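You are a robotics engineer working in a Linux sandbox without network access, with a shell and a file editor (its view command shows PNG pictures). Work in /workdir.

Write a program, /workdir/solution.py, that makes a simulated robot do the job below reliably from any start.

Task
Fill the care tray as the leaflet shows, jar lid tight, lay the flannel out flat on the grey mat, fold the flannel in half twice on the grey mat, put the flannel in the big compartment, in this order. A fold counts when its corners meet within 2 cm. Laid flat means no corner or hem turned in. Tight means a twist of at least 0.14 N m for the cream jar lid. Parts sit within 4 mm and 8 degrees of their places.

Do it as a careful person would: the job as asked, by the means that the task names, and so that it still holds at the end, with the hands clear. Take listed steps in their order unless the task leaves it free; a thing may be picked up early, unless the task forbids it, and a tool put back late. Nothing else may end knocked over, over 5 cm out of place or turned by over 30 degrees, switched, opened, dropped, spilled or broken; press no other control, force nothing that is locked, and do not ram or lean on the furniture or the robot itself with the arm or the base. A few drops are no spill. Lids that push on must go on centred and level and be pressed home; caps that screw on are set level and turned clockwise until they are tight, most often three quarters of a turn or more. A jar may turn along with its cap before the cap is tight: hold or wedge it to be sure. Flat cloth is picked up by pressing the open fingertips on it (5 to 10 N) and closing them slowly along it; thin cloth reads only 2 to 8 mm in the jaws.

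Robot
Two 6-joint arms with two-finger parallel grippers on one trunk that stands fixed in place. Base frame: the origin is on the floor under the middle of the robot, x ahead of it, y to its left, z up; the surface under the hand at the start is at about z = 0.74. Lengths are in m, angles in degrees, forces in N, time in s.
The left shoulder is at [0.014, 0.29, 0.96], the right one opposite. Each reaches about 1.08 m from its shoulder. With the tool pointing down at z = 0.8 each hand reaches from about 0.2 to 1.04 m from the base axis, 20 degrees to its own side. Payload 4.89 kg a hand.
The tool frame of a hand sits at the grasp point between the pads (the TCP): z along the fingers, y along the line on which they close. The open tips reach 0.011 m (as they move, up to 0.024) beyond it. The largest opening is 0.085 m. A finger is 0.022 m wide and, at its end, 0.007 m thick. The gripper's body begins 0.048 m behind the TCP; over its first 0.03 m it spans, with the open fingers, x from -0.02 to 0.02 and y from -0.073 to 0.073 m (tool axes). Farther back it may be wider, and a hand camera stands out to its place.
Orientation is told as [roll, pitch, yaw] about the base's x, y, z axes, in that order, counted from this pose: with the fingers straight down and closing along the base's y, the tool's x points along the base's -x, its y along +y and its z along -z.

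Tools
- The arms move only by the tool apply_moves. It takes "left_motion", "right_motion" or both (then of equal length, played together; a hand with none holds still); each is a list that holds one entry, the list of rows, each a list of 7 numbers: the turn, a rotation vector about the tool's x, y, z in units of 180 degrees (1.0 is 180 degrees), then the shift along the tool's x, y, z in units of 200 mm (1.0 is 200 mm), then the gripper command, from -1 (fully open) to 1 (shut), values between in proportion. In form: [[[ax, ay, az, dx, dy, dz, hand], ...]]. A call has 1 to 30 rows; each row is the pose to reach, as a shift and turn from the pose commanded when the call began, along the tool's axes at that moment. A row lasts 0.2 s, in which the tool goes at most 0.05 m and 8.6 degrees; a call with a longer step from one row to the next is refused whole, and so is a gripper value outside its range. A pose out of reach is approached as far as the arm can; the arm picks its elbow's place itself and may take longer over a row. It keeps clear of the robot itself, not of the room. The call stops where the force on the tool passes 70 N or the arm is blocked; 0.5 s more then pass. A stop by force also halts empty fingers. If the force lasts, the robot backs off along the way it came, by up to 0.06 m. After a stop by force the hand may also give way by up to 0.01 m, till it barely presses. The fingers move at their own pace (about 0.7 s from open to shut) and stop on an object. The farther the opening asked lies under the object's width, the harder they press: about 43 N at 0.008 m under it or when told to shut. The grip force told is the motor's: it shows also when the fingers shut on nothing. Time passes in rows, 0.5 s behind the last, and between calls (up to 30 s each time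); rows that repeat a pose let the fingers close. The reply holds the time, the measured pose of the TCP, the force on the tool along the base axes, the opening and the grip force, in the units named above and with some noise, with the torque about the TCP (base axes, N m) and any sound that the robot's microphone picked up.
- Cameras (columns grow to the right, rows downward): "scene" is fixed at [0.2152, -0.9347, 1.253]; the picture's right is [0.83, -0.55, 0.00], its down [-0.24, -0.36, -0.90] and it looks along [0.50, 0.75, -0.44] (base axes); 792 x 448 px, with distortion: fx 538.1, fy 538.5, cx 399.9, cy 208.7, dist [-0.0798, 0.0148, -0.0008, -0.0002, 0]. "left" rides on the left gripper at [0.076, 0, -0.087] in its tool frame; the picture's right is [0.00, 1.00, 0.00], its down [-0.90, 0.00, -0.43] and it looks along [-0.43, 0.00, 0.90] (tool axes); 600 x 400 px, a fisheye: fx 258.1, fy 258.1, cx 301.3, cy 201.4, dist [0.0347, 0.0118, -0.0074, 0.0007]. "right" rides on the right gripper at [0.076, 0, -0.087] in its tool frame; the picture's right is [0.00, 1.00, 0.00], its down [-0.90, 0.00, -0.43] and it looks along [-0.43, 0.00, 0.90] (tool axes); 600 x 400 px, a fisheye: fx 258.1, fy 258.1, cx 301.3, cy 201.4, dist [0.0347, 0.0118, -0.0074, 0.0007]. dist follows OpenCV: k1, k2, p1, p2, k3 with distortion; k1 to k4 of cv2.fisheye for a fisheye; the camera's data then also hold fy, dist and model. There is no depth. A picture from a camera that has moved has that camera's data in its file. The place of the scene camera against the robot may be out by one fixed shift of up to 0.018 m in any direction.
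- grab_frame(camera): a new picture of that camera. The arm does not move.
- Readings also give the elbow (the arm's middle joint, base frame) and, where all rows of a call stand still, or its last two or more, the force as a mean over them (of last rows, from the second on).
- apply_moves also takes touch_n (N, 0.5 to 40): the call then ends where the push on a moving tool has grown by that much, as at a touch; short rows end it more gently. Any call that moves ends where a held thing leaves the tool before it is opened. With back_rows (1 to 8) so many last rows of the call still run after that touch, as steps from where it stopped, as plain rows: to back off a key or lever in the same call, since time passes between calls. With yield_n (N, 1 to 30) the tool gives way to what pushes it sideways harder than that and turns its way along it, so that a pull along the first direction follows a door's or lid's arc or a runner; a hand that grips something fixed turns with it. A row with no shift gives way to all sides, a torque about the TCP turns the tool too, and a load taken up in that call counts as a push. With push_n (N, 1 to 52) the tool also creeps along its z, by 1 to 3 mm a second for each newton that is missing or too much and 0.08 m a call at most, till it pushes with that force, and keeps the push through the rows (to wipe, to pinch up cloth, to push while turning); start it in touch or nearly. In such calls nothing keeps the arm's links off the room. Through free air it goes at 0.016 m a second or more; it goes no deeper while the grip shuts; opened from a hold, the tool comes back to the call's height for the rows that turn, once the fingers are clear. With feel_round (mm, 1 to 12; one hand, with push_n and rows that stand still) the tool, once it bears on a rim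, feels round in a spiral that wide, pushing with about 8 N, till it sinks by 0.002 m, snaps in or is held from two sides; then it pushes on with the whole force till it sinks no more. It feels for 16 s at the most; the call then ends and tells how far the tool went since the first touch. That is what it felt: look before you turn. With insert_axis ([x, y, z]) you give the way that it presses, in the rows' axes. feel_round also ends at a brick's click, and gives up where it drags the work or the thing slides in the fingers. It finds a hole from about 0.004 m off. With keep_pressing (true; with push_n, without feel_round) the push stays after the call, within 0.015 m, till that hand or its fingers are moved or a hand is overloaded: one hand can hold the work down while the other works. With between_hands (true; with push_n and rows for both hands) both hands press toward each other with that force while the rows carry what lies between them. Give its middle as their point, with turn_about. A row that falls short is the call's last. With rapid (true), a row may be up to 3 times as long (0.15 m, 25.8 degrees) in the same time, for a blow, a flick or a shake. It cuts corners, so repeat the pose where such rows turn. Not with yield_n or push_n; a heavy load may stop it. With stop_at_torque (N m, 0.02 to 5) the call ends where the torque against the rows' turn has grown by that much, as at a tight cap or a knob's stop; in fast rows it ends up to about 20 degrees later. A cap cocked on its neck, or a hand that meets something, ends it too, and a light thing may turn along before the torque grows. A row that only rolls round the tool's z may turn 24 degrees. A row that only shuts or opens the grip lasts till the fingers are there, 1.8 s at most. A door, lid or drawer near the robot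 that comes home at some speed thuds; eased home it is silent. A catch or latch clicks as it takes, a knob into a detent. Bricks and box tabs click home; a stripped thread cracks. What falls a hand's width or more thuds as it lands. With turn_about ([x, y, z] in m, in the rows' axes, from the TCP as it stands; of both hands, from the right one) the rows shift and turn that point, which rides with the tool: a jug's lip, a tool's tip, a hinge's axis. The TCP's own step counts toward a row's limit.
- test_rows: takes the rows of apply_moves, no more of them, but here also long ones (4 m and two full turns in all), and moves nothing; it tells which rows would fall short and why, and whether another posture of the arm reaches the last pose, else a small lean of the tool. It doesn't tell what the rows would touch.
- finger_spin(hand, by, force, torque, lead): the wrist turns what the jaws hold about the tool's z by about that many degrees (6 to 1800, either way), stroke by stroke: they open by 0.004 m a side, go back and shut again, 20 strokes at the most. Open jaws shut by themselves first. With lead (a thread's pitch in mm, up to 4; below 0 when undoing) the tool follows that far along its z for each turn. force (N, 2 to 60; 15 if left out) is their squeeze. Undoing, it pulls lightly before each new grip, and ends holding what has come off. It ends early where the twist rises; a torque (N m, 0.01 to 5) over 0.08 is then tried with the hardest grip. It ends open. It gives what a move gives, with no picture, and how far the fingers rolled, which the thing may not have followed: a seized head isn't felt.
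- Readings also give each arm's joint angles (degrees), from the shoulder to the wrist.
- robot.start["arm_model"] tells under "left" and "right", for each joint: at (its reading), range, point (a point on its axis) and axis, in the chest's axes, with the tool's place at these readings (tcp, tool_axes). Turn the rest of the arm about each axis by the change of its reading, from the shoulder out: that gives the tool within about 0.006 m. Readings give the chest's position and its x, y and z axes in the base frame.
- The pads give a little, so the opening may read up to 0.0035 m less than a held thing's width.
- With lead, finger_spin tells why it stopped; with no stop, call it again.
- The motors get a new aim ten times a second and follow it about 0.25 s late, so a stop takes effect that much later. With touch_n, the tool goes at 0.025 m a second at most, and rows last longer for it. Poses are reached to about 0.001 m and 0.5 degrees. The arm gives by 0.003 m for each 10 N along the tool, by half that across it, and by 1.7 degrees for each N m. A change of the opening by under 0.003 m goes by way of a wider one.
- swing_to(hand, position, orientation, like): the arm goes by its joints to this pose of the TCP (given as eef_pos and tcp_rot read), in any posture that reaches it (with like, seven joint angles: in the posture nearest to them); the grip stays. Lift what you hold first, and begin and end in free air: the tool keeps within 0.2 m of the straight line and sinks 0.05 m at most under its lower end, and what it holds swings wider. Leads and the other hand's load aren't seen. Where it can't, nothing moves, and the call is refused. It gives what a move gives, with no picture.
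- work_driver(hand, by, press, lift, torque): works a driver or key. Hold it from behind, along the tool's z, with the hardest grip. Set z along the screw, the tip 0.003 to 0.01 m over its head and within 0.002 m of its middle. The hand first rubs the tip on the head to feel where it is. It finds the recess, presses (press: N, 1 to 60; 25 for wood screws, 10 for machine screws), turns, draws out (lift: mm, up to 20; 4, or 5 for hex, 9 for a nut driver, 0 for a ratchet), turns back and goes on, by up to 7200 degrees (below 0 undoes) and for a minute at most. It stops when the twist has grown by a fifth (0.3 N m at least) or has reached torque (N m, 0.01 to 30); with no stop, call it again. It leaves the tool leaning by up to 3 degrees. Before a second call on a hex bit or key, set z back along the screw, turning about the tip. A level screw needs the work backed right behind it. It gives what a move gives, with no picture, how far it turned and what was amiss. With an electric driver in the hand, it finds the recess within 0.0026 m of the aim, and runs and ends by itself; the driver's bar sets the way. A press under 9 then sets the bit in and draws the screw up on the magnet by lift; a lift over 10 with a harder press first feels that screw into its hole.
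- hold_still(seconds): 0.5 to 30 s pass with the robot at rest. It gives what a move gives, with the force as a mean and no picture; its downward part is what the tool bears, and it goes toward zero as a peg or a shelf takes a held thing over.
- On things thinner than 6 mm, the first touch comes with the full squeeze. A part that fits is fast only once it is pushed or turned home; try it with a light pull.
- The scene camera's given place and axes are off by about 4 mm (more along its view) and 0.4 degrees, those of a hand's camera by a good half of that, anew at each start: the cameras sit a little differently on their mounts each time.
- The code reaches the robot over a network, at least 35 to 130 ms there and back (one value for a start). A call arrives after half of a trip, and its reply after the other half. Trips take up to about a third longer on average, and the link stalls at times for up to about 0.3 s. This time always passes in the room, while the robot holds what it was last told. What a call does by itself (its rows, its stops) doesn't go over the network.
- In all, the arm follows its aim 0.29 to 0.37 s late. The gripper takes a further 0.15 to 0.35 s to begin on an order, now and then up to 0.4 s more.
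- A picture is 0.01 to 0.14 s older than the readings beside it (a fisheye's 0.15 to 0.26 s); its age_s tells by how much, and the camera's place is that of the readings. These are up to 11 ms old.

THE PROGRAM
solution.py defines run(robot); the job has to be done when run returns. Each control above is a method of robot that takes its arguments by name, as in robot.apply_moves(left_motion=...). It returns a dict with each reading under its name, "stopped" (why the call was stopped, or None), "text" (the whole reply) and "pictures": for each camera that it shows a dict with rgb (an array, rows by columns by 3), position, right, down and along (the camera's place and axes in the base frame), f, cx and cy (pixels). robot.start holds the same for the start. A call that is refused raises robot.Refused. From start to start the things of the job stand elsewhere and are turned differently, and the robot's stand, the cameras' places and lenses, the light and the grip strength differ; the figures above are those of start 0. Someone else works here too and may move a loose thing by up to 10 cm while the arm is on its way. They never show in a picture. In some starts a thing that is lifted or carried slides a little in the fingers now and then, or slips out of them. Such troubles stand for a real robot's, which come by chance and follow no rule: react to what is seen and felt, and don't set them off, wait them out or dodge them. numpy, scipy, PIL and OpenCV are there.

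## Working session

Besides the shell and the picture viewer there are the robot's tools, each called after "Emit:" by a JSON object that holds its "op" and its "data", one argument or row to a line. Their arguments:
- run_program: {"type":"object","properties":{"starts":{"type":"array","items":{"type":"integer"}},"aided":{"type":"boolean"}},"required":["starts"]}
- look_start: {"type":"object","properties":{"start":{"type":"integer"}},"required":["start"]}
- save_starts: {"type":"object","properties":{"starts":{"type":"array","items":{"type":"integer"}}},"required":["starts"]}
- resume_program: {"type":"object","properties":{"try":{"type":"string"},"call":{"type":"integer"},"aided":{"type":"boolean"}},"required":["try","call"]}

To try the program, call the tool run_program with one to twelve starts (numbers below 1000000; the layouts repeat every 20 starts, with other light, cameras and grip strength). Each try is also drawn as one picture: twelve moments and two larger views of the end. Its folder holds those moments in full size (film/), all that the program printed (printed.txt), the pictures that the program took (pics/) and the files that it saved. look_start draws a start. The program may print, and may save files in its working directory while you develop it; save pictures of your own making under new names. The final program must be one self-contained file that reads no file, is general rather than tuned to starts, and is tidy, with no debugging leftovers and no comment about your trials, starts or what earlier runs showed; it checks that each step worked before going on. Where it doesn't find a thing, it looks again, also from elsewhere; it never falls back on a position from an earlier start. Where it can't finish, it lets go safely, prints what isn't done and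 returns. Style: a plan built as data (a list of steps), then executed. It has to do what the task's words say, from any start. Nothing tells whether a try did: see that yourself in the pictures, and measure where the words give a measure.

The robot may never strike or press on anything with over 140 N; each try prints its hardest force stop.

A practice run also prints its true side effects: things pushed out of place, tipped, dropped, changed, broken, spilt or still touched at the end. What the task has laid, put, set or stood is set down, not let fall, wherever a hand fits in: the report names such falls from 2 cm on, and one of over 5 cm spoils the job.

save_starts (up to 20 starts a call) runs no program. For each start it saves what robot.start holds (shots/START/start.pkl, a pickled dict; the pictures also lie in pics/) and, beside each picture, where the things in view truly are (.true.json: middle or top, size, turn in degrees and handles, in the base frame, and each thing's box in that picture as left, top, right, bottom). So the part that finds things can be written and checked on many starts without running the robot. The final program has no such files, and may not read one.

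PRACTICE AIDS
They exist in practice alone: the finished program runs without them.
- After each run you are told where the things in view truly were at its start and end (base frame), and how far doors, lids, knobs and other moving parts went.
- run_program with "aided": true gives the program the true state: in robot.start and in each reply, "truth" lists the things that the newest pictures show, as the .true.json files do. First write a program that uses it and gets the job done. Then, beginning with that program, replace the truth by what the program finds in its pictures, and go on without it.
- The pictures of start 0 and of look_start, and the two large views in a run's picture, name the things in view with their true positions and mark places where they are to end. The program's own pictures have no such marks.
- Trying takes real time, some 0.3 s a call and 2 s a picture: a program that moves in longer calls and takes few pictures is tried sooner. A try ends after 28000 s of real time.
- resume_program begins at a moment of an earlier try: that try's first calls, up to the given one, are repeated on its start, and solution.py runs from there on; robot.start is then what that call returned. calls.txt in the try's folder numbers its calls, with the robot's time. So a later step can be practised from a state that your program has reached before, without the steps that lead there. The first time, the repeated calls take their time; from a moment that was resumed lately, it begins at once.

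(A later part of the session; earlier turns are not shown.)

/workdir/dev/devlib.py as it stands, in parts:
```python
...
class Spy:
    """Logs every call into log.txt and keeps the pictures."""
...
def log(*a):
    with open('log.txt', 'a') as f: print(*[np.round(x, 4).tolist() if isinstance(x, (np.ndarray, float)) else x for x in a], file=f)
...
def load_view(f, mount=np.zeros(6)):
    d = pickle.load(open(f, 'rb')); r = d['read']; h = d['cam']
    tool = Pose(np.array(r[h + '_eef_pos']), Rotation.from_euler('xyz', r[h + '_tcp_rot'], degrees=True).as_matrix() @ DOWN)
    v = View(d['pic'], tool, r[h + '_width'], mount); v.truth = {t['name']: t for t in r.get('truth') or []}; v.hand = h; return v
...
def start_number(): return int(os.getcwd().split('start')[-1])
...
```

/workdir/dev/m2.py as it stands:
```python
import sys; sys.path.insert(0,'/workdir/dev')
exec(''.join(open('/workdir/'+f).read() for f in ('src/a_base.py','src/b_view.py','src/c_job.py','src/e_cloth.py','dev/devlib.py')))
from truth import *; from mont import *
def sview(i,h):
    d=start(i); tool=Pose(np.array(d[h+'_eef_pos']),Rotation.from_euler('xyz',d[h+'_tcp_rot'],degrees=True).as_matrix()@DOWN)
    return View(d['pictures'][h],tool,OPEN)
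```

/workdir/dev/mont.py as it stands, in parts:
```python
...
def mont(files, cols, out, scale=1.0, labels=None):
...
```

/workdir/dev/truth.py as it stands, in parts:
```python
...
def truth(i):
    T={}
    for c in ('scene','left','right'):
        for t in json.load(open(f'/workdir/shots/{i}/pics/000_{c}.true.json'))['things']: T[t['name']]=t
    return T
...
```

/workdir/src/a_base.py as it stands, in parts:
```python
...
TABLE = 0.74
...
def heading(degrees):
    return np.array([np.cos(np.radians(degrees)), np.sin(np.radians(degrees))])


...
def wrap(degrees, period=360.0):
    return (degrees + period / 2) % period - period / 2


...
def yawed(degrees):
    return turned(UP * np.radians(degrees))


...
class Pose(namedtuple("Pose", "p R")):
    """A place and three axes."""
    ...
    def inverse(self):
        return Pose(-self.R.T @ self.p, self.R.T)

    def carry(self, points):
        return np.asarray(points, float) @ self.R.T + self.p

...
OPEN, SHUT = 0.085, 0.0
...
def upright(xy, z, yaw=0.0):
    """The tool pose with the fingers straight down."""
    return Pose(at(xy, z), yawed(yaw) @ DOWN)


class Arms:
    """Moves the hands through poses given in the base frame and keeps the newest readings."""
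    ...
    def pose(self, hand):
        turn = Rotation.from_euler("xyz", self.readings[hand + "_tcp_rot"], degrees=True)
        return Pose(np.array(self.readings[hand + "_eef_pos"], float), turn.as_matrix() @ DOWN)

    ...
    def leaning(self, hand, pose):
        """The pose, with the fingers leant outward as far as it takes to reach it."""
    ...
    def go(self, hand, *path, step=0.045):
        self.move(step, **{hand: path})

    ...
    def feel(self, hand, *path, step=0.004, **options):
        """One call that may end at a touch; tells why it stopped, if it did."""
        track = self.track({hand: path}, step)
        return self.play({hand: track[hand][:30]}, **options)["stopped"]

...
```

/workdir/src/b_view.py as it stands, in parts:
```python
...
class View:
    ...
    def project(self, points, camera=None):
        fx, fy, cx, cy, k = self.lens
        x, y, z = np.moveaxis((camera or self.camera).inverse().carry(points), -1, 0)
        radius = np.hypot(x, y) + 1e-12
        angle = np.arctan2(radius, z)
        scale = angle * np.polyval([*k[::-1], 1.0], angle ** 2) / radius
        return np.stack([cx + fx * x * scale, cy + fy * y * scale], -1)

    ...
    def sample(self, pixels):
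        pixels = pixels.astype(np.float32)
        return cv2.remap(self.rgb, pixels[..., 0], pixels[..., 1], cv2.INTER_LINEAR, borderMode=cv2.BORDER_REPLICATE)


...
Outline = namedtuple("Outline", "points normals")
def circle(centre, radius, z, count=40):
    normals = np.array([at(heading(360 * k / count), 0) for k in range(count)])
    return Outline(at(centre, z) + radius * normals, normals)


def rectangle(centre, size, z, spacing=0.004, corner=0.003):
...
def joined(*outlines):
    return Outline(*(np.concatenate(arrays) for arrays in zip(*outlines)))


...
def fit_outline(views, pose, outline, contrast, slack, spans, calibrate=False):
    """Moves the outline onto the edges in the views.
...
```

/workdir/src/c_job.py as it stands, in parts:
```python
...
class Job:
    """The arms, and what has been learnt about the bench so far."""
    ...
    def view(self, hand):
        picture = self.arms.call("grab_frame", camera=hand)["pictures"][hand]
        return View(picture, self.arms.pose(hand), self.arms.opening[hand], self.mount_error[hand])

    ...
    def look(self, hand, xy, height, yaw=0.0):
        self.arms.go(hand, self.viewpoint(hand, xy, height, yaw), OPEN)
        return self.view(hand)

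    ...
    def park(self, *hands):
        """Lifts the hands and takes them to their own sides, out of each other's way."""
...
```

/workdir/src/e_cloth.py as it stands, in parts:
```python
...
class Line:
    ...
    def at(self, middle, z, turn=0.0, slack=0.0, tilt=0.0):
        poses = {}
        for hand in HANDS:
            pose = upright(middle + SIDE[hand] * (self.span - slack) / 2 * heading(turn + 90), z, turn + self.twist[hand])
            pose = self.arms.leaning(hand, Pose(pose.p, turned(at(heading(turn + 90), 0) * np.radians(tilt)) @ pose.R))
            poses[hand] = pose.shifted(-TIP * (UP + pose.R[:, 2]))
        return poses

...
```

View /workdir/view/a.png

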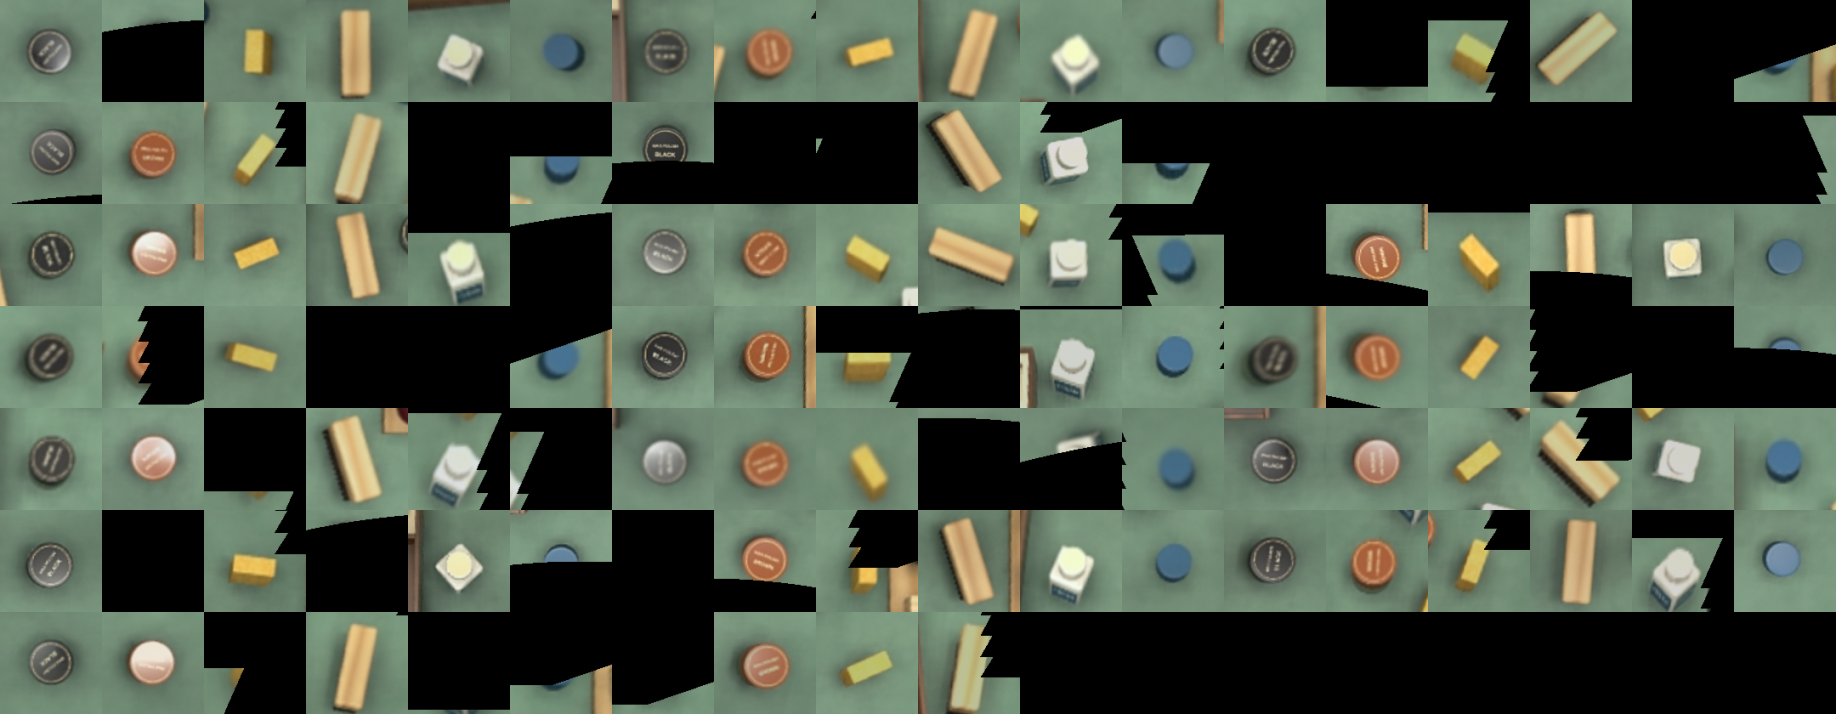

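View /workdir/view/b.png

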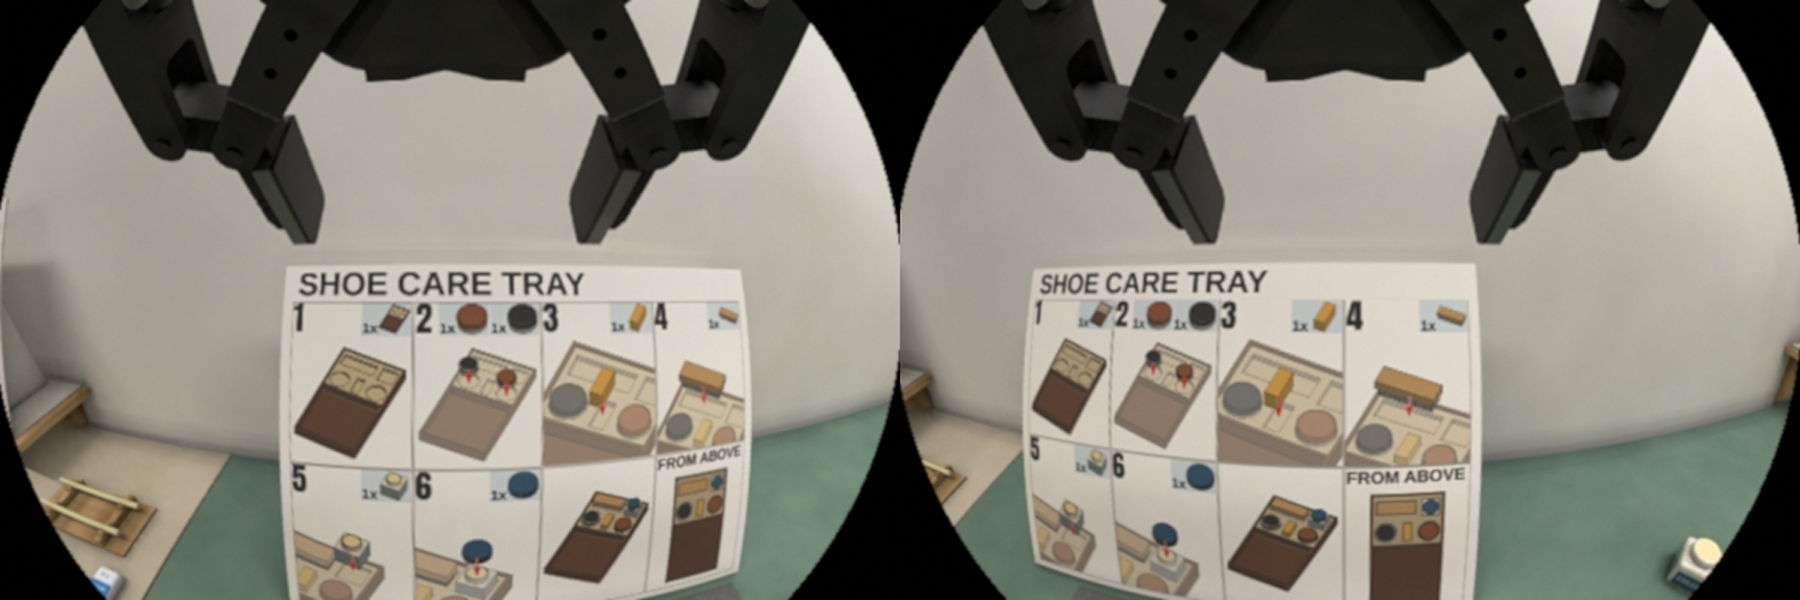

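```bash
cd /workdir; cat > /tmp/g.py <<'E'
exec(open('/workdir/dev/m2.py').read())
T=truth(1); t=T['care tray']
views=[load_view(f'/workdir/runs/003_start1/p00{k}_right.pkl') for k in (3,4,5)]
tray=Pose(at(t['centre'],TABLE),yawed(t['yaw']))
z=0.030
O=joined(circle((-0.057,0.0605),0.029,z),circle((0.057,0.0605),0.029,z),rectangle(np.array([0,0.0605]),np.array([0.0245,0.054]),z),rectangle(np.array([-0.0304,0.1316]),np.array([0.104,0.0375]),z),rectangle(np.array([0.06,0.13]),np.array([0.048,0.048]),z))
fit=fit_outline(views,tray,O,brighter_outside,(0.01,0.01,0.003,0.01,0.01,0.05),(0.006,0.003,0.002),calibrate=True)
print(fit.pose.p,fit.pose.yaw,fit.support,fit.mount_error)
for nm,o in dict(black=circle((-0.057,0.0605),0.029,z),brown=circle((0.057,0.0605),0.029,z),suede=rectangle(np.array([0,0.0605]),np.array([0.0245,0.054]),z),brush=rectangle(np.array([-0.0304,0.1316]),np.array([0.104,0.0375]),z),jar=rectangle(np.array([0.06,0.13]),np.array([0.048,0.048]),z)).items():
    f=fit_outline(views,fit.pose,o,brighter_outside,(0.01,0.01,0,0,0,0),(0.004,0.002)); print(nm,np.round((fit.pose.inverse()@f.pose).p*1e3,1),f.support)
ims=[]
for v in views:
    pts=np.stack(np.meshgrid(np.arange(-0.11,0.11,0.0004),np.arange(0.18,0.0,-0.0004)),-1); pts=np.concatenate([pts,0*pts[...,:1]+z],-1)
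    im=np.ascontiguousarray(v.sample(v.project(fit.pose.carry(pts))).clip(0,255).astype(np.uint8)[...,::-1])
    for p in joined(O,rectangle(np.array([0,0.093]),np.array([0.18,0.138]),z)).points: cv2.circle(im,(int((p[0]+0.11)/0.0004),int((0.18-p[1])/0.0004)),1,(0,0,255),-1)
    ims.append(im)
mont(ims,3,'/workdir/view/a.png',1.1)
E
python3 /tmp/g.py
```

```text
Traceback (most recent call last):
  File "/tmp/g.py", line 3, in <module>
    views=[load_view(f'/workdir/runs/003_start1/p00{k}_right.pkl') for k in (3,4,5)]
           ~~~~~~~~~^^^^^^^^^^^^^^^^^^^^^^^^^^^^^^^^^^^^^^^^^^^^^^
  File "<string>", line 1036, in load_view
KeyError: 'cam'
```

View /workdir/view/a.png

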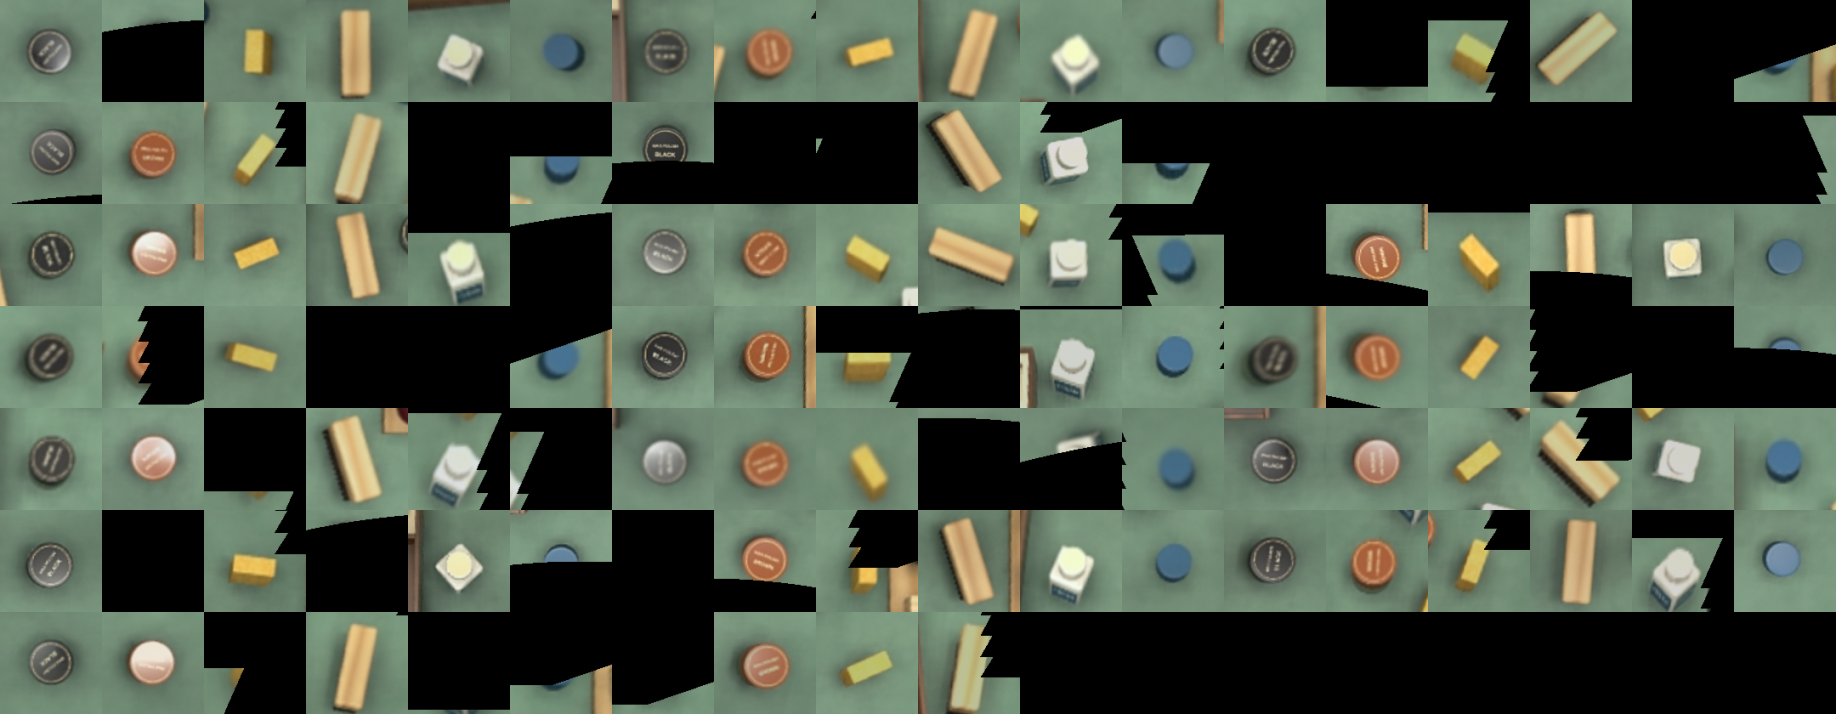

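```bash
cd /workdir && sed -i "s|^views=.*|views=[View(pickle.load(open(f'/workdir/runs/003_start1/p00{k}_right.pkl','rb'))['pic'],upright((0,0),3),OPEN) for k in (3,4,5)]\nfor v in views: v.tool=v.told@Pose(np.array([0.076,0,-0.087]),np.array([[0,1,0],[-0.903,0,-0.43],[-0.43,0,0.903]]).T).inverse()|" /tmp/g.py && python3 /tmp/g.py
```

```text
[ 0.60513633 -0.20029076  0.74224824] -85.9154039768714 0.973561430793157 [ 1.08514823e-03  2.87320801e-03 -5.20477630e-03 -6.01681482e-05
  2.68604944e-02 -3.85920851e-02]
black [ 0. -0.  0.] 0.9711538461538461
brown [0.1 0.1 0. ] 0.9902912621359223
suede [-0.1  0.   0. ] 0.9666666666666667
brush [0.1 0.  0. ] 0.96875
jar [-0.  -0.2  0. ] 0.9193548387096774
```

View /workdir/view/a.png

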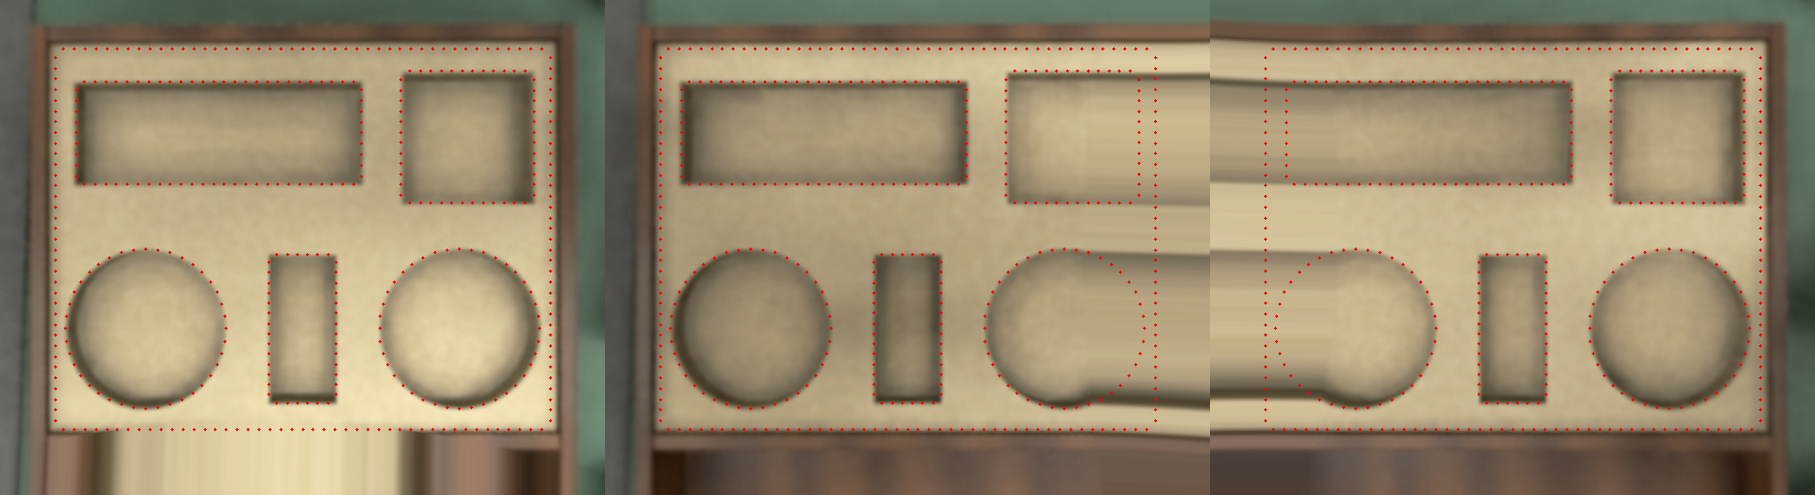

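```bash
cd /workdir && cat > dev/t9.py <<'E'
def run(robot):
    robot = Spy(robot); job = Job(Arms(robot)); arms = job.arms; n = start_number(); R = "right"
    sys.path.insert(0, '/workdir/dev'); from truth import truth
    T = truth(n % 20); m = np.array(T['grey mat']['top']); job.mat = Pose(m, yawed(0))
    job.park("left")
    for xy in ((0.5, m[1] - 0.42), (0.85, m[1] - 0.42), (0.68, m[1] - 0.25)):
        job.look(R, np.array(xy), 0.40)
    t = robot.truth['care tray']; tray = Pose(at(t['centre'], TABLE), yawed(t['yaw'])); ins = tray.carry((0, 0.093, 0))[:2]
    for off, h, yaw in ((0.0, 0.30, -80), (0.05, 0.21, 0), (0.05, 0.21, 80), (-0.02, 0.2, -60)):
        log('TRAYVIEW'); job.look(R, ins - off * heading(yaw), h, yaw)
    if n % 4 == 0:
        for p in ((0, 0.099), (-0.057, 0.0605), (0.06, 0.13), (0.0, -0.07)):
            xy = tray.carry((*p, 0))[:2]; yaw = wrap(t['yaw'] + 90, 180)
            arms.go(R, SHUT, upright(xy, 0.85, yaw)); arms.go(R, upright(xy, 0.803, yaw)); arms.feel(R, upright(xy, 0.76, yaw), step=0.0015, touch_n=2); log('PROBE', p)
            arms.go(R, upright(xy, 0.85, yaw))
    for name in ('black polish tin', 'brown polish tin', 'suede block', 'horsehair brush', 'shoe cream jar', 'cream jar lid'):
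        for again in range(2):
            t = robot.truth.get(name) or T[name]; c = np.array(t['centre']); top = t['foot_top_z'][1]
            yaw = wrap(t['yaw'], 180) if 'brush' in name or 'suede' in name else wrap(t['yaw'], 90)
            now = arms.pose(R)
            arms.go(R, OPEN, arms.leaning(R, upright(now.xy, 0.88, now.yaw)), arms.leaning(R, upright(c, 0.88, yaw)), arms.leaning(R, upright(c, top + 0.06, yaw)))
            log('PARTVIEW', name); job.view(R)
            if np.linalg.norm(np.array(robot.truth[name]['centre']) - c) < 0.003: break
            log('MOVED', name, c, robot.truth[name]['centre']); print('moved', name)
E
dev/mk t9
```

```text
(no output)
```

Emit:
{"op": "run_program", "data": {
  "starts": [0,2,3,5,7,12,15,16],
  "aided": true
}}

```text
start 0: the program ran to its end; ended at 81 s after 43 calls; force stops 0; side effects: none; picture: runs/027_start0/film.png
truly, at the start (base frame, m): care tray middle [0.859, -0.38, 0.756], turned -175.0 degrees; black polish tin middle [0.532, -0.501, 0.751], turned 137.0 degrees; brown polish tin middle [0.39, -0.377, 0.751], turned -32.0 degrees; suede block middle [0.604, -0.297, 0.753], turned -93.0 degrees; horsehair brush middle [0.678, -0.524, 0.756], turned -179.0 degrees; shoe cream jar middle [0.683, -0.407, 0.762], turned 66.0 degrees; cream jar lid middle [0.658, -0.208, 0.747], turned -106.0 degrees; flannel middle [0.67, 0.299, 0.759], its own corners [[0.569, 0.283, 0.743], [0.67, 0.268, 0.741], [0.777, 0.274, 0.741], [0.64, 0.371, 0.741]], 24% lying open; grey mat top [0.628, 0.045, 0.742], turned -90.0 degrees; big compartment top [0.852, -0.308, 0.746], turned -175.0 degrees; heel trim middle [0.601, -0.653, 0.756], turned -90.0 degrees; heel lift middle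 [0.685, -0.653, 0.752], turned -90.0 degrees; heel block middle [0.517, -0.653, 0.754], turned -90.0 degrees; heel tip middle [0.769, -0.653, 0.758], turned -90.0 degrees; steel shank middle [0.568, -0.731, 0.772], turned -90.0 degrees; cork filler middle [0.693, -0.731, 0.755], turned -90.0 degrees
truly, at the end (base frame, m): care tray middle [0.859, -0.38, 0.756], turned -175.0 degrees; black polish tin middle [0.532, -0.501, 0.751], turned 137.0 degrees; brown polish tin middle [0.39, -0.377, 0.751], turned -32.0 degrees; suede block middle [0.604, -0.297, 0.753], turned -93.0 degrees; horsehair brush middle [0.678, -0.524, 0.756], turned -179.0 degrees; shoe cream jar middle [0.683, -0.407, 0.762], turned 66.0 degrees; cream jar lid middle [0.658, -0.208, 0.747], turned -106.0 degrees; flannel middle [0.67, 0.299, 0.759], its own corners [[0.569, 0.283, 0.743], [0.67, 0.268, 0.741], [0.777, 0.274, 0.741], [0.64, 0.371, 0.741]], 24% lying open; grey mat top [0.628, 0.045, 0.742], turned -90.0 degrees; big compartment top [0.852, -0.308, 0.746], turned -175.0 degrees; right blue pump middle [0.579, 0.587, 0.781], turned -180.0 degrees; left blue pump middle [0.668, 0.587, 0.781], turned -180.0 degrees; leaflet middle [0.892, 0.071, 0.873], turned -89.0 degrees; pulp toe form middle [0.756, 0.566, 0.755], turned -180.0 degrees; drying sachet middle [0.756, 0.475, 0.748], turned -90.0 degrees; pulp toe form middle [0.756, 0.666, 0.755], turned -180.0 degrees

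start 2: the program ran to its end; ended at 40 s after 27 calls; force stops 0; side effects: none; picture: runs/027_start2/film.png
truly, at the start (base frame, m): care tray middle [0.616, -0.1, 0.758], turned 161.0 degrees; black polish tin middle [0.573, -0.377, 0.751], turned 146.0 degrees; brown polish tin middle [0.844, -0.252, 0.751], turned 104.0 degrees; suede block middle [0.763, -0.36, 0.753], turned 151.0 degrees; horsehair brush middle [0.439, -0.371, 0.756], turned 132.0 degrees; shoe cream jar middle [0.774, -0.455, 0.762], turned -128.0 degrees; cream jar lid middle [0.693, -0.52, 0.747], turned 81.0 degrees; flannel middle [0.685, 0.362, 0.759], its own corners [[0.592, 0.398, 0.741], [0.68, 0.335, 0.741], [0.771, 0.292, 0.741], [0.693, 0.435, 0.741]], 23% lying open; grey mat top [0.678, 0.095, 0.742], turned -90.0 degrees; big compartment top [0.64, -0.032, 0.748], turned 161.0 degrees
truly, at the end (base frame, m): care tray middle [0.616, -0.1, 0.758], turned 161.0 degrees; black polish tin middle [0.573, -0.377, 0.751], turned 146.0 degrees; brown polish tin middle [0.844, -0.252, 0.751], turned 104.0 degrees; suede block middle [0.763, -0.36, 0.753], turned 151.0 degrees; horsehair brush middle [0.439, -0.371, 0.756], turned 132.0 degrees; shoe cream jar middle [0.774, -0.455, 0.762], turned -128.0 degrees; cream jar lid middle [0.693, -0.52, 0.747], turned 81.0 degrees; flannel middle [0.685, 0.362, 0.759], its own corners [[0.592, 0.398, 0.741], [0.68, 0.335, 0.741], [0.771, 0.292, 0.741], [0.693, 0.435, 0.741]], 23% lying open; grey mat top [0.678, 0.095, 0.742], turned -90.0 degrees; big compartment top [0.64, -0.032, 0.748], turned 161.0 degrees; heel trim middle [0.651, -0.603, 0.756], turned -90.0 degrees; heel lift middle [0.735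, -0.603, 0.752], turned -90.0 degrees; heel block middle [0.567, -0.603, 0.754], turned -90.0 degrees; heel tip middle [0.819, -0.603, 0.758], turned -90.0 degrees; cork filler middle [0.743, -0.681, 0.755], turned -90.0 degrees; steel shank middle [0.617, -0.681, 0.772], turned -90.0 degrees

start 3: the program ran to its end; ended at 42 s after 27 calls; force stops 0; side effects: none; picture: runs/027_start3/film.png
truly, at the start (base frame, m): care tray middle [0.682, -0.304, 0.756], turned -89.0 degrees; black polish tin middle [0.433, -0.412, 0.751], turned 48.0 degrees; brown polish tin middle [0.594, -0.578, 0.751], turned -95.0 degrees; suede block middle [0.701, -0.591, 0.753], turned 53.0 degrees; horsehair brush middle [0.735, -0.507, 0.756], turned -15.0 degrees; shoe cream jar middle [0.985, -0.354, 0.762], turned 102.0 degrees; cream jar lid middle [0.845, -0.573, 0.747], turned -156.0 degrees; flannel middle [0.737, 0.224, 0.757], its own corners [[0.638, 0.228, 0.744], [0.723, 0.189, 0.741], [0.832, 0.16, 0.743], [0.72, 0.274, 0.741]], 25% lying open; grey mat top [0.728, -0.005, 0.742], turned -90.0 degrees; big compartment top [0.61, -0.305, 0.746], turned -89.0 degrees; heel block middle [0.617, -0.703, 0.754], turned -90.0 degrees; heel trim middle [0.701, -0.703, 0.756], turned -90.0 degrees; leaflet middle [0.992, 0.0, 0.873], turned -92.0 degrees; steel shank middle [0.668, -0.781, 0.772], turned -90.0 degrees; heel lift middle [0.785, -0.703, 0.752], turned -90.0 degrees; parts board middle [0.743, -0.785, 0.765], turned -90.0 degrees
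truly, at the end (base frame, m): care tray middle [0.682, -0.304, 0.756], turned -89.0 degrees; black polish tin middle [0.433, -0.412, 0.751], turned 48.0 degrees; brown polish tin middle [0.594, -0.578, 0.751], turned -95.0 degrees; suede block middle [0.701, -0.591, 0.753], turned 53.0 degrees; horsehair brush middle [0.735, -0.507, 0.756], turned -15.0 degrees; shoe cream jar middle [0.985, -0.354, 0.762], turned 102.0 degrees; cream jar lid middle [0.845, -0.573, 0.747], turned -156.0 degrees; flannel middle [0.737, 0.224, 0.757], its own corners [[0.638, 0.228, 0.744], [0.723, 0.189, 0.741], [0.832, 0.16, 0.743], [0.72, 0.274, 0.741]], 25% lying open; grey mat top [0.728, -0.005, 0.742], turned -90.0 degrees; big compartment top [0.61, -0.305, 0.746], turned -89.0 degrees; heel tip middle [0.869, -0.703, 0.758], turned -90.0 degrees; heel lift middle [0.785, -0.703, 0.752], turned -90.0 degrees; heel trim middle [0.701, -0.703, 0.756], turned -90.0 degrees; grip pad middle [0.871, -0.781, 0.756], turned -90.0 degrees; cork filler middle [0.793, -0.781, 0.755], turned -90.0 degrees; parts board middle [0.743, -0.785, 0.765], turned -90.0 degrees

start 5: the program ran to its end; ended at 41 s after 27 calls; force stops 0; side effects: none; picture: runs/027_start5/film.png
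truly, at the start (base frame, m): care tray middle [0.674, -0.254, 0.756], turned -99.0 degrees; black polish tin middle [0.961, -0.513, 0.751], turned -45.0 degrees; brown polish tin middle [0.74, -0.529, 0.751], turned -77.0 degrees; suede block middle [0.894, -0.427, 0.753], turned -27.0 degrees; horsehair brush middle [0.758, -0.426, 0.756], turned -171.0 degrees; shoe cream jar middle [0.956, -0.366, 0.762], turned -9.0 degrees; cream jar lid middle [0.631, -0.463, 0.747], turned -158.0 degrees; flannel middle [0.797, 0.316, 0.754], its own corners [[0.697, 0.268, 0.741], [0.805, 0.264, 0.741], [0.912, 0.301, 0.741], [0.788, 0.404, 0.743]], 33% lying open; grey mat top [0.778, 0.045, 0.742], turned -90.0 degrees; big compartment top [0.603, -0.242, 0.746], turned -99.0 degrees; heel block middle [0.667, -0.653, 0.754], turned -90.0 degrees
truly, at the end (base frame, m): care tray middle [0.674, -0.254, 0.756], turned -99.0 degrees; black polish tin middle [0.961, -0.513, 0.751], turned -45.0 degrees; brown polish tin middle [0.74, -0.529, 0.751], turned -77.0 degrees; suede block middle [0.894, -0.427, 0.753], turned -27.0 degrees; horsehair brush middle [0.758, -0.426, 0.756], turned -171.0 degrees; shoe cream jar middle [0.956, -0.366, 0.762], turned -9.0 degrees; cream jar lid middle [0.631, -0.463, 0.747], turned -158.0 degrees; flannel middle [0.797, 0.316, 0.754], its own corners [[0.697, 0.268, 0.741], [0.805, 0.264, 0.741], [0.912, 0.301, 0.741], [0.788, 0.404, 0.743]], 33% lying open; grey mat top [0.778, 0.045, 0.742], turned -90.0 degrees; big compartment top [0.603, -0.242, 0.746], turned -99.0 degrees; heel block middle [0.667, -0.653, 0.754], turned -90.0 degrees; heel trim middle [0.751, -0.653, 0.756], turned -90.0 degrees; heel lift middle [0.835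, -0.653, 0.752], turned -90.0 degrees; steel shank middle [0.717, -0.731, 0.772], turned -90.0 degrees; parts board middle [0.793, -0.735, 0.765], turned -90.0 degrees; cork filler middle [0.843, -0.731, 0.755], turned -90.0 degrees

start 7: the program ran to its end; ended at 46 s after 27 calls; force stops 0; side effects: none; picture: runs/027_start7/film.png
truly, at the start (base frame, m): care tray middle [0.728, -0.146, 0.757], turned 92.0 degrees; black polish tin middle [0.62, -0.344, 0.751], turned -111.0 degrees; brown polish tin middle [0.7, -0.468, 0.751], turned 133.0 degrees; suede block middle [0.858, -0.413, 0.753], turned 148.0 degrees; horsehair brush middle [0.727, -0.334, 0.756], turned -111.0 degrees; shoe cream jar middle [0.792, -0.475, 0.762], turned -89.0 degrees; cream jar lid middle [0.984, -0.239, 0.747], turned 120.0 degrees; flannel middle [0.827, 0.334, 0.757], its own corners [[0.725, 0.353, 0.742], [0.824, 0.304, 0.741], [0.917, 0.271, 0.741], [0.828, 0.426, 0.744]], 24% lying open; grey mat top [0.778, 0.095, 0.742], turned -90.0 degrees; big compartment top [0.8, -0.144, 0.747], turned 92.0 degrees; heel block middle [0.667, -0.603, 0.754], turned -90.0 degrees; heel trim middle [0.751, -0.603, 0.756], turned -90.0 degrees; heel lift middle [0.835, -0.603, 0.752], turned -90.0 degrees; steel shank middle [0.718, -0.681, 0.772], turned -90.0 degrees
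truly, at the end (base frame, m): care tray middle [0.728, -0.146, 0.757], turned 92.0 degrees; black polish tin middle [0.62, -0.344, 0.751], turned -111.0 degrees; brown polish tin middle [0.7, -0.468, 0.751], turned 133.0 degrees; suede block middle [0.858, -0.413, 0.753], turned 148.0 degrees; horsehair brush middle [0.727, -0.334, 0.756], turned -111.0 degrees; shoe cream jar middle [0.792, -0.475, 0.762], turned -89.0 degrees; cream jar lid middle [0.984, -0.239, 0.747], turned 120.0 degrees; flannel middle [0.827, 0.334, 0.757], its own corners [[0.725, 0.353, 0.742], [0.824, 0.304, 0.741], [0.917, 0.271, 0.741], [0.828, 0.426, 0.744]], 24% lying open; grey mat top [0.778, 0.095, 0.742], turned -90.0 degrees; big compartment top [0.8, -0.144, 0.747], turned 92.0 degrees; leaflet middle [1.047, 0.12, 0.873], turned -90.0 degrees; right blue pump middle [0.729, 0.637, 0.781], turned -180.0 degrees; heel tip middle [0.919, -0.603, 0.758], turned -90.0 degrees; heel lift middle [0.835, -0.603, 0.752], turned -90.0 degrees; heel trim middle [0.751, -0.603, 0.756], turned -90.0 degrees; left blue pump middle [0.818, 0.637, 0.781], turned -180.0 degrees

start 12: the program ran to its end; ended at 79 s after 43 calls; force stops 0; side effects: none; picture: runs/027_start12/film.png
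truly, at the start (base frame, m): care tray middle [0.798, -0.205, 0.756], turned -90.0 degrees; black polish tin middle [0.767, -0.367, 0.751], turned 158.0 degrees; brown polish tin middle [0.521, -0.3, 0.751], turned 127.0 degrees; suede block middle [0.988, -0.432, 0.753], turned 141.0 degrees; horsehair brush middle [0.594, -0.515, 0.756], turned -163.0 degrees; shoe cream jar middle [0.878, -0.419, 0.762], turned -119.0 degrees; cream jar lid middle [0.931, -0.504, 0.747], turned -144.0 degrees; flannel middle [0.772, 0.358, 0.758], its own corners [[0.678, 0.367, 0.741], [0.777, 0.324, 0.741], [0.867, 0.306, 0.741], [0.765, 0.424, 0.742]], 26% lying open; grey mat top [0.778, 0.095, 0.742], turned -90.0 degrees; big compartment top [0.726, -0.205, 0.746], turned -90.0 degrees
truly, at the end (base frame, m): care tray middle [0.798, -0.205, 0.756], turned -90.0 degrees; black polish tin middle [0.767, -0.367, 0.751], turned 158.0 degrees; brown polish tin middle [0.521, -0.3, 0.751], turned 127.0 degrees; suede block middle [0.988, -0.432, 0.753], turned 141.0 degrees; horsehair brush middle [0.594, -0.515, 0.756], turned -163.0 degrees; shoe cream jar middle [0.878, -0.419, 0.762], turned -119.0 degrees; cream jar lid middle [0.931, -0.504, 0.747], turned -144.0 degrees; flannel middle [0.772, 0.358, 0.758], its own corners [[0.678, 0.367, 0.741], [0.777, 0.324, 0.741], [0.867, 0.306, 0.741], [0.765, 0.424, 0.742]], 26% lying open; grey mat top [0.778, 0.095, 0.742], turned -90.0 degrees; big compartment top [0.726, -0.205, 0.746], turned -90.0 degrees; heel tip middle [0.919, -0.603, 0.758], turned -90.0 degrees; heel lift middle [0.835, -0.603, 0.752], turned -90.0 degrees; grip pad middle [0.921, -0.681, 0.756], turned -90.0 degrees; cork filler middle [0.843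, -0.681, 0.755], turned -90.0 degrees; heel trim middle [0.751, -0.603, 0.756], turned -90.0 degrees; parts board middle [0.793, -0.685, 0.765], turned -90.0 degrees

start 15: the program ran to its end; ended at 44 s after 27 calls; force stops 0; side effects: none; picture: runs/027_start15/film.png
truly, at the start (base frame, m): care tray middle [0.704, -0.166, 0.756], turned -91.0 degrees; black polish tin middle [0.621, -0.421, 0.751], turned -35.0 degrees; brown polish tin middle [0.346, -0.307, 0.751], turned -13.0 degrees; suede block middle [0.809, -0.439, 0.753], turned -7.0 degrees; horsehair brush middle [0.422, -0.202, 0.756], turned 56.0 degrees; shoe cream jar middle [0.686, -0.311, 0.762], turned 42.0 degrees; cream jar lid middle [0.472, -0.299, 0.747], turned 64.0 degrees; flannel middle [0.693, 0.438, 0.757], its own corners [[0.594, 0.443, 0.742], [0.685, 0.391, 0.741], [0.789, 0.386, 0.741], [0.716, 0.522, 0.741]], 27% lying open; grey mat top [0.678, 0.145, 0.742], turned -90.0 degrees; big compartment top [0.632, -0.165, 0.746], turned -91.0 degrees; heel trim middle [0.651, -0.553, 0.756], turned -90.0 degrees; leaflet middle [0.942, 0.18, 0.873], turned -89.0 degrees; heel lift middle [0.735, -0.553, 0.752], turned -90.0 degrees; heel block middle [0.567, -0.553, 0.754], turned -90.0 degrees; heel tip middle [0.819, -0.553, 0.758], turned -90.0 degrees; steel shank middle [0.618, -0.631, 0.772], turned -90.0 degrees
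truly, at the end (base frame, m): care tray middle [0.704, -0.166, 0.756], turned -91.0 degrees; black polish tin middle [0.621, -0.421, 0.751], turned -35.0 degrees; brown polish tin middle [0.346, -0.307, 0.751], turned -13.0 degrees; suede block middle [0.809, -0.439, 0.753], turned -7.0 degrees; horsehair brush middle [0.422, -0.202, 0.756], turned 56.0 degrees; shoe cream jar middle [0.686, -0.311, 0.762], turned 42.0 degrees; cream jar lid middle [0.472, -0.299, 0.747], turned 64.0 degrees; flannel middle [0.693, 0.438, 0.757], its own corners [[0.594, 0.443, 0.742], [0.685, 0.391, 0.741], [0.789, 0.386, 0.741], [0.716, 0.522, 0.741]], 27% lying open; grey mat top [0.678, 0.145, 0.742], turned -90.0 degrees; big compartment top [0.632, -0.165, 0.746], turned -91.0 degrees; heel block middle [0.567, -0.553, 0.754], turned -90.0 degrees; right blue pump middle [0.629, 0.687, 0.781], turned -180.0 degrees; heel trim middle [0.651, -0.553, 0.756], turned -90.0 degrees; left blue pump middle [0.718, 0.687, 0.781], turned -180.0 degrees; steel shank middle [0.618, -0.631, 0.772], turned -90.0 degrees; heel lift middle [0.735, -0.553, 0.752], turned -90.0 degrees

start 16: the program ran to its end; ended at 82 s after 43 calls; force stops 0; side effects: none; picture: runs/027_start16/film.png
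truly, at the start (base frame, m): care tray middle [0.764, -0.135, 0.756], turned 84.0 degrees; black polish tin middle [0.336, -0.198, 0.751], turned -124.0 degrees; brown polish tin middle [0.438, -0.337, 0.751], turned -111.0 degrees; suede block middle [0.744, -0.427, 0.753], turned 89.0 degrees; horsehair brush middle [0.548, -0.401, 0.756], turned -162.0 degrees; shoe cream jar middle [0.789, -0.296, 0.762], turned -113.0 degrees; cream jar lid middle [0.695, -0.333, 0.747], turned -158.0 degrees; flannel middle [0.585, 0.48, 0.758], its own corners [[0.491, 0.512, 0.742], [0.573, 0.441, 0.741], [0.653, 0.404, 0.744], [0.627, 0.55, 0.741]], 26% lying open; grey mat top [0.628, 0.195, 0.742], turned -90.0 degrees; big compartment top [0.836, -0.142, 0.746], turned 84.0 degrees; heel trim middle [0.601, -0.503, 0.756], turned -90.0 degrees; heel block middle [0.517, -0.503, 0.754], turned -90.0 degrees; heel lift middle [0.685, -0.503, 0.752], turned -90.0 degrees; heel tip middle [0.769, -0.503, 0.758], turned -90.0 degrees; steel shank middle [0.567, -0.581, 0.772], turned -90.0 degrees; cork filler middle [0.693, -0.581, 0.755], turned -90.0 degrees
truly, at the end (base frame, m): care tray middle [0.764, -0.135, 0.756], turned 84.0 degrees; black polish tin middle [0.336, -0.198, 0.751], turned -124.0 degrees; brown polish tin middle [0.438, -0.337, 0.751], turned -111.0 degrees; suede block middle [0.744, -0.427, 0.753], turned 89.0 degrees; horsehair brush middle [0.548, -0.401, 0.756], turned -162.0 degrees; shoe cream jar middle [0.789, -0.296, 0.762], turned -113.0 degrees; cream jar lid middle [0.695, -0.333, 0.747], turned -158.0 degrees; flannel middle [0.585, 0.48, 0.758], its own corners [[0.491, 0.512, 0.742], [0.573, 0.441, 0.741], [0.653, 0.404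, 0.744], [0.627, 0.55, 0.741]], 26% lying open; grey mat top [0.628, 0.195, 0.742], turned -90.0 degrees; big compartment top [0.836, -0.142, 0.746], turned 84.0 degrees; heel lift middle [0.685, -0.503, 0.752], turned -90.0 degrees; heel tip middle [0.769, -0.503, 0.758], turned -90.0 degrees; heel trim middle [0.601, -0.503, 0.756], turned -90.0 degrees; heel block middle [0.517, -0.503, 0.754], turned -90.0 degrees; cork filler middle [0.693, -0.581, 0.755], turned -90.0 degrees; grip pad middle [0.771, -0.581, 0.756], turned -90.0 degrees
```

```bash
cd /workdir; grep -h -B1 PROBE runs/027_start{0,12,16}/log.txt | cut -c1-140 | grep -v '^--'; cat > /tmp/g.py <<'E'
exec(open('/workdir/dev/m2.py').read())
import glob
ims=[]
for s in (0,2,3,5,7,12,15,16):
    fs=sorted(glob.glob(f'/workdir/runs/027_start{s}/p*.pkl')); views=[load_view(f) for f in fs[3:7]]
    t=views[0].truth['care tray']; tray=Pose(at(t['centre'],TABLE),yawed(t['yaw'])); z=0.030
    parts=dict(black=circle((-0.057,0.0605),0.029,z),brown=circle((0.057,0.0605),0.029,z),suede=rectangle(np.array([0,0.0605]),np.array([0.0245,0.054]),z),brush=rectangle(np.array([-0.0304,0.1316]),np.array([0.104,0.0375]),z),jar=rectangle(np.array([0.06,0.13]),np.array([0.048,0.048]),z))
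    O=joined(*parts.values()); out=[]
    for sc in (0.97,0.985,1.0):
        for v in views: v.camera=v.told
        o=Outline(O.points*[sc,sc,1]+[0,(1-sc)*0.093,0],O.normals)
        fit=fit_outline(views,tray,o,brighter_outside,(0.01,0.01,0.01,0.01,0.01,0.05),(0.008,0.004,0.002,0.002),calibrate=True)
        d=(tray.inverse()@fit.pose); print(s,sc,np.round(d.carry((0,0.093,z))*1e3,1),round(d.yaw,2),round(fit.support,2),np.round(fit.mount_error*[1e3,1e3,1e3,57,57,57],1))
    ims+=[v.rgb.clip(0,255).astype(np.uint8)[...,::-1] for v in views] if s in(0,7) else []
mont(ims,4,'/workdir/view/a.png',0.8)
E
python3 /tmp/g.py
```

```text
#18 apply t=31 {'touch_n': 2} r [0.8675, -0.4792, 0.793] [0.0, 0.0, -85.0] F[0.1, 0.0, 0.9] w0.0000 stopped in row 9 (right hand): touch
PROBE (0, 0.099)
#22 apply t=38 {'touch_n': 2} r [0.9217, -0.4353, 0.784] [0.1, 0.1, -85.0] F[-0.2, 0.2, 0.9] w0.0000 stopped in row 15 (right hand): touch
PROBE (-0.057, 0.0605)
#26 apply t=46 {'touch_n': 2} r [0.8107, -0.5152, 0.7838] [-0.1, -0.3, -85.0] F[-0.3, -0.8, 2.0] w0.0000 stopped in row 15 (right hand): tou
PROBE (0.06, 0.13)
#30 apply t=58 {'touch_n': 2} r [0.8535, -0.3097, 0.7696] [0.1, 0.0, -85.0] F[0.4, -1.0, 0.3] w0.0000 stopped in row 25 (right hand): touch
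PROBE (0.0, -0.07)
#18 apply t=31 {'touch_n': 2} r [0.8968, -0.2039, 0.7928] [-0.1, 0.0, 0.0] F[1.0, 0.3, -0.2] w0.0000 stopped in row 10 (right hand): touch
PROBE (0, 0.099)
#22 apply t=39 {'touch_n': 2} r [0.8593, -0.1469, 0.7837] [0.2, 0.1, 0.0] F[0.1, 0.3, 0.1] w0.0000 stopped in row 16 (right hand): touch
PROBE (-0.057, 0.0605)
#26 apply t=47 {'touch_n': 2} r [0.9284, -0.2653, 0.7839] [-0.1, -0.2, 0.0] F[-1.0, -0.5, 0.7] w0.0000 stopped in row 17 (right hand): touch
PROBE (0.06, 0.13)
#30 apply t=57 {'touch_n': 2} r [0.7266, -0.2046, 0.7699] [-0.1, -0.2, 0.0] F[0.0, -0.5, 0.6] w0.0000 stopped in row 24 (right hand): touch
PROBE (0.0, -0.07)
#18 apply t=32 {'touch_n': 2} r [0.6658, -0.1243, 0.7927] [0.1, 0.0, -6.2] F[-0.2, -0.2, 0.5] w0.0000 stopped in row 9 (right hand): touch
PROBE (0, 0.099)
#22 apply t=40 {'touch_n': 2} r [0.7003, -0.1867, 0.7839] [0.1, -0.1, -6.1] F[0.3, -0.6, 1.0] w0.0000 stopped in row 15 (right hand): touch
PROBE (-0.057, 0.0605)
#26 apply t=48 {'touch_n': 2} r [0.6405, -0.0617, 0.7838] [0.1, -0.2, -5.7] F[0.0, 0.4, 0.2] w0.0000 stopped in row 15 (right hand): touch
PROBE (0.06, 0.13)
#30 apply t=58 {'touch_n': 2} r [0.8354, -0.1423, 0.7698] [-0.3, -0.3, -5.8] F[-1.1, -0.3, 0.4] w0.0000 stopped in row 26 (right hand): touc
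PROBE (0.0, -0.07)
0 0.97 [-0.2 91.5 34.5] 0.21 0.92 [-0.4  1.9 -2.4 -0.1  0.1 -0.1]
0 0.985 [-0.3 91.  28.2] 0.32 0.92 [ 0.5  0.   0.8  0.  -0.1 -0.3]
0 1.0 [-0.1 90.5 25.5] 0.66 0.87 [ 1.2 -0.1  0.7  0.2 -0.2 -0.6]
2 0.97 [ -0.9  92.5 119.6] -1.15 0.94 [ -1.7  38.9 -81.2   0.2   0.2   1. ]
2 0.985 [-0.6 91.9 20.1] -0.82 0.95 [ 0.4 -3.4  5.5  0.2 -0.1  0.5]
2 1.0 [  -0.3   91.3 -114.8] -0.6 0.94 [  2.5 -61.1 124.2   0.2  -0.4   0.2]
3 0.97 [  0.9  91.8 152.3] -1.16 0.93 [ 1.700e+00  5.250e+01 -1.104e+02 -1.000e-01 -5.000e-01  5.000e-01]
3 0.985 [ 0.7 91.7 25.4] -0.51 0.97 [-0.3 -2.5  0.8 -0.3  0.3  0. ]
3 1.0 [  0.4  91.5 -94.6] 0.13 0.93 [ -2.3 -54.8 106.4  -0.6   0.9  -0.4]
5 0.97 [ 1.5 91.2 86.3] -0.76 0.93 [ -2.1  23.8 -46.6  -0.    0.1   0.3]
5 0.985 [ 1.  91.1 31.5] -0.63 0.98 [-0.4  0.9  0.1 -0.  -0.2 -0. ]
5 1.0 [  0.3  90.9 -68.7] -0.45 0.92 [  2.5 -41.5  87.9  -0.   -0.7  -0.4]
7 0.97 [ 0.1 91.8 28.9] -0.66 0.91 [ 1.1 -3.  -0.1 -0.3  0.1  0.7]
7 0.985 [ 0.5 91.8 27.2] -0.63 0.96 [ 1.6 -2.9 -1.  -0.1  0.   0.6]
7 1.0 [ 1.  91.7 25.9] -0.59 0.94 [ 2.  -2.5 -2.5 -0.  -0.   0.6]
12 0.97 [-3.00e-01  9.16e+01 -3.42e+02] 0.73 0.95 [  -1.6 -160.   337.5   -0.     0.9   -0.7]
12 0.985 [-0.7 92.  29.8] -0.01 0.96 [ 0.3 -0.3 -1.  -0.2  0.3 -0.1]
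12 1.0 [ -0.9  92.3 566.5] -0.9 0.97 [   2.8  229.8 -489.1   -0.6   -0.5    0.5]
15 0.97 [ 0.1 91.9 33.2] 0.11 0.95 [ 0.2  2.9 -0.8 -0.4  0.2 -0.1]
15 0.985 [-0.4 91.9 27.5] 0.17 0.96 [ 0.8  1.3  1.8 -0.4  0.1 -0.1]
15 1.0 [-0.9 91.7 20.9] 0.31 0.92 [ 1.3 -0.6  5.  -0.2  0.  -0.3]
16 0.97 [  0.6  91.8 -45.4] -0.29 0.94 [  0.7 -33.4  70.   -0.1   0.2  -0.1]
16 0.985 [ 1.  92.2 62.6] 0.26 0.95 [  0.8  13.  -30.6  -0.1   0.2  -0.6]
16 1.0 [  1.3  92.6 191.2] 0.74 0.95 [ 8.000e-01  6.840e+01 -1.497e+02 -1.000e-01  3.000e-01 -1.100e+00]
```

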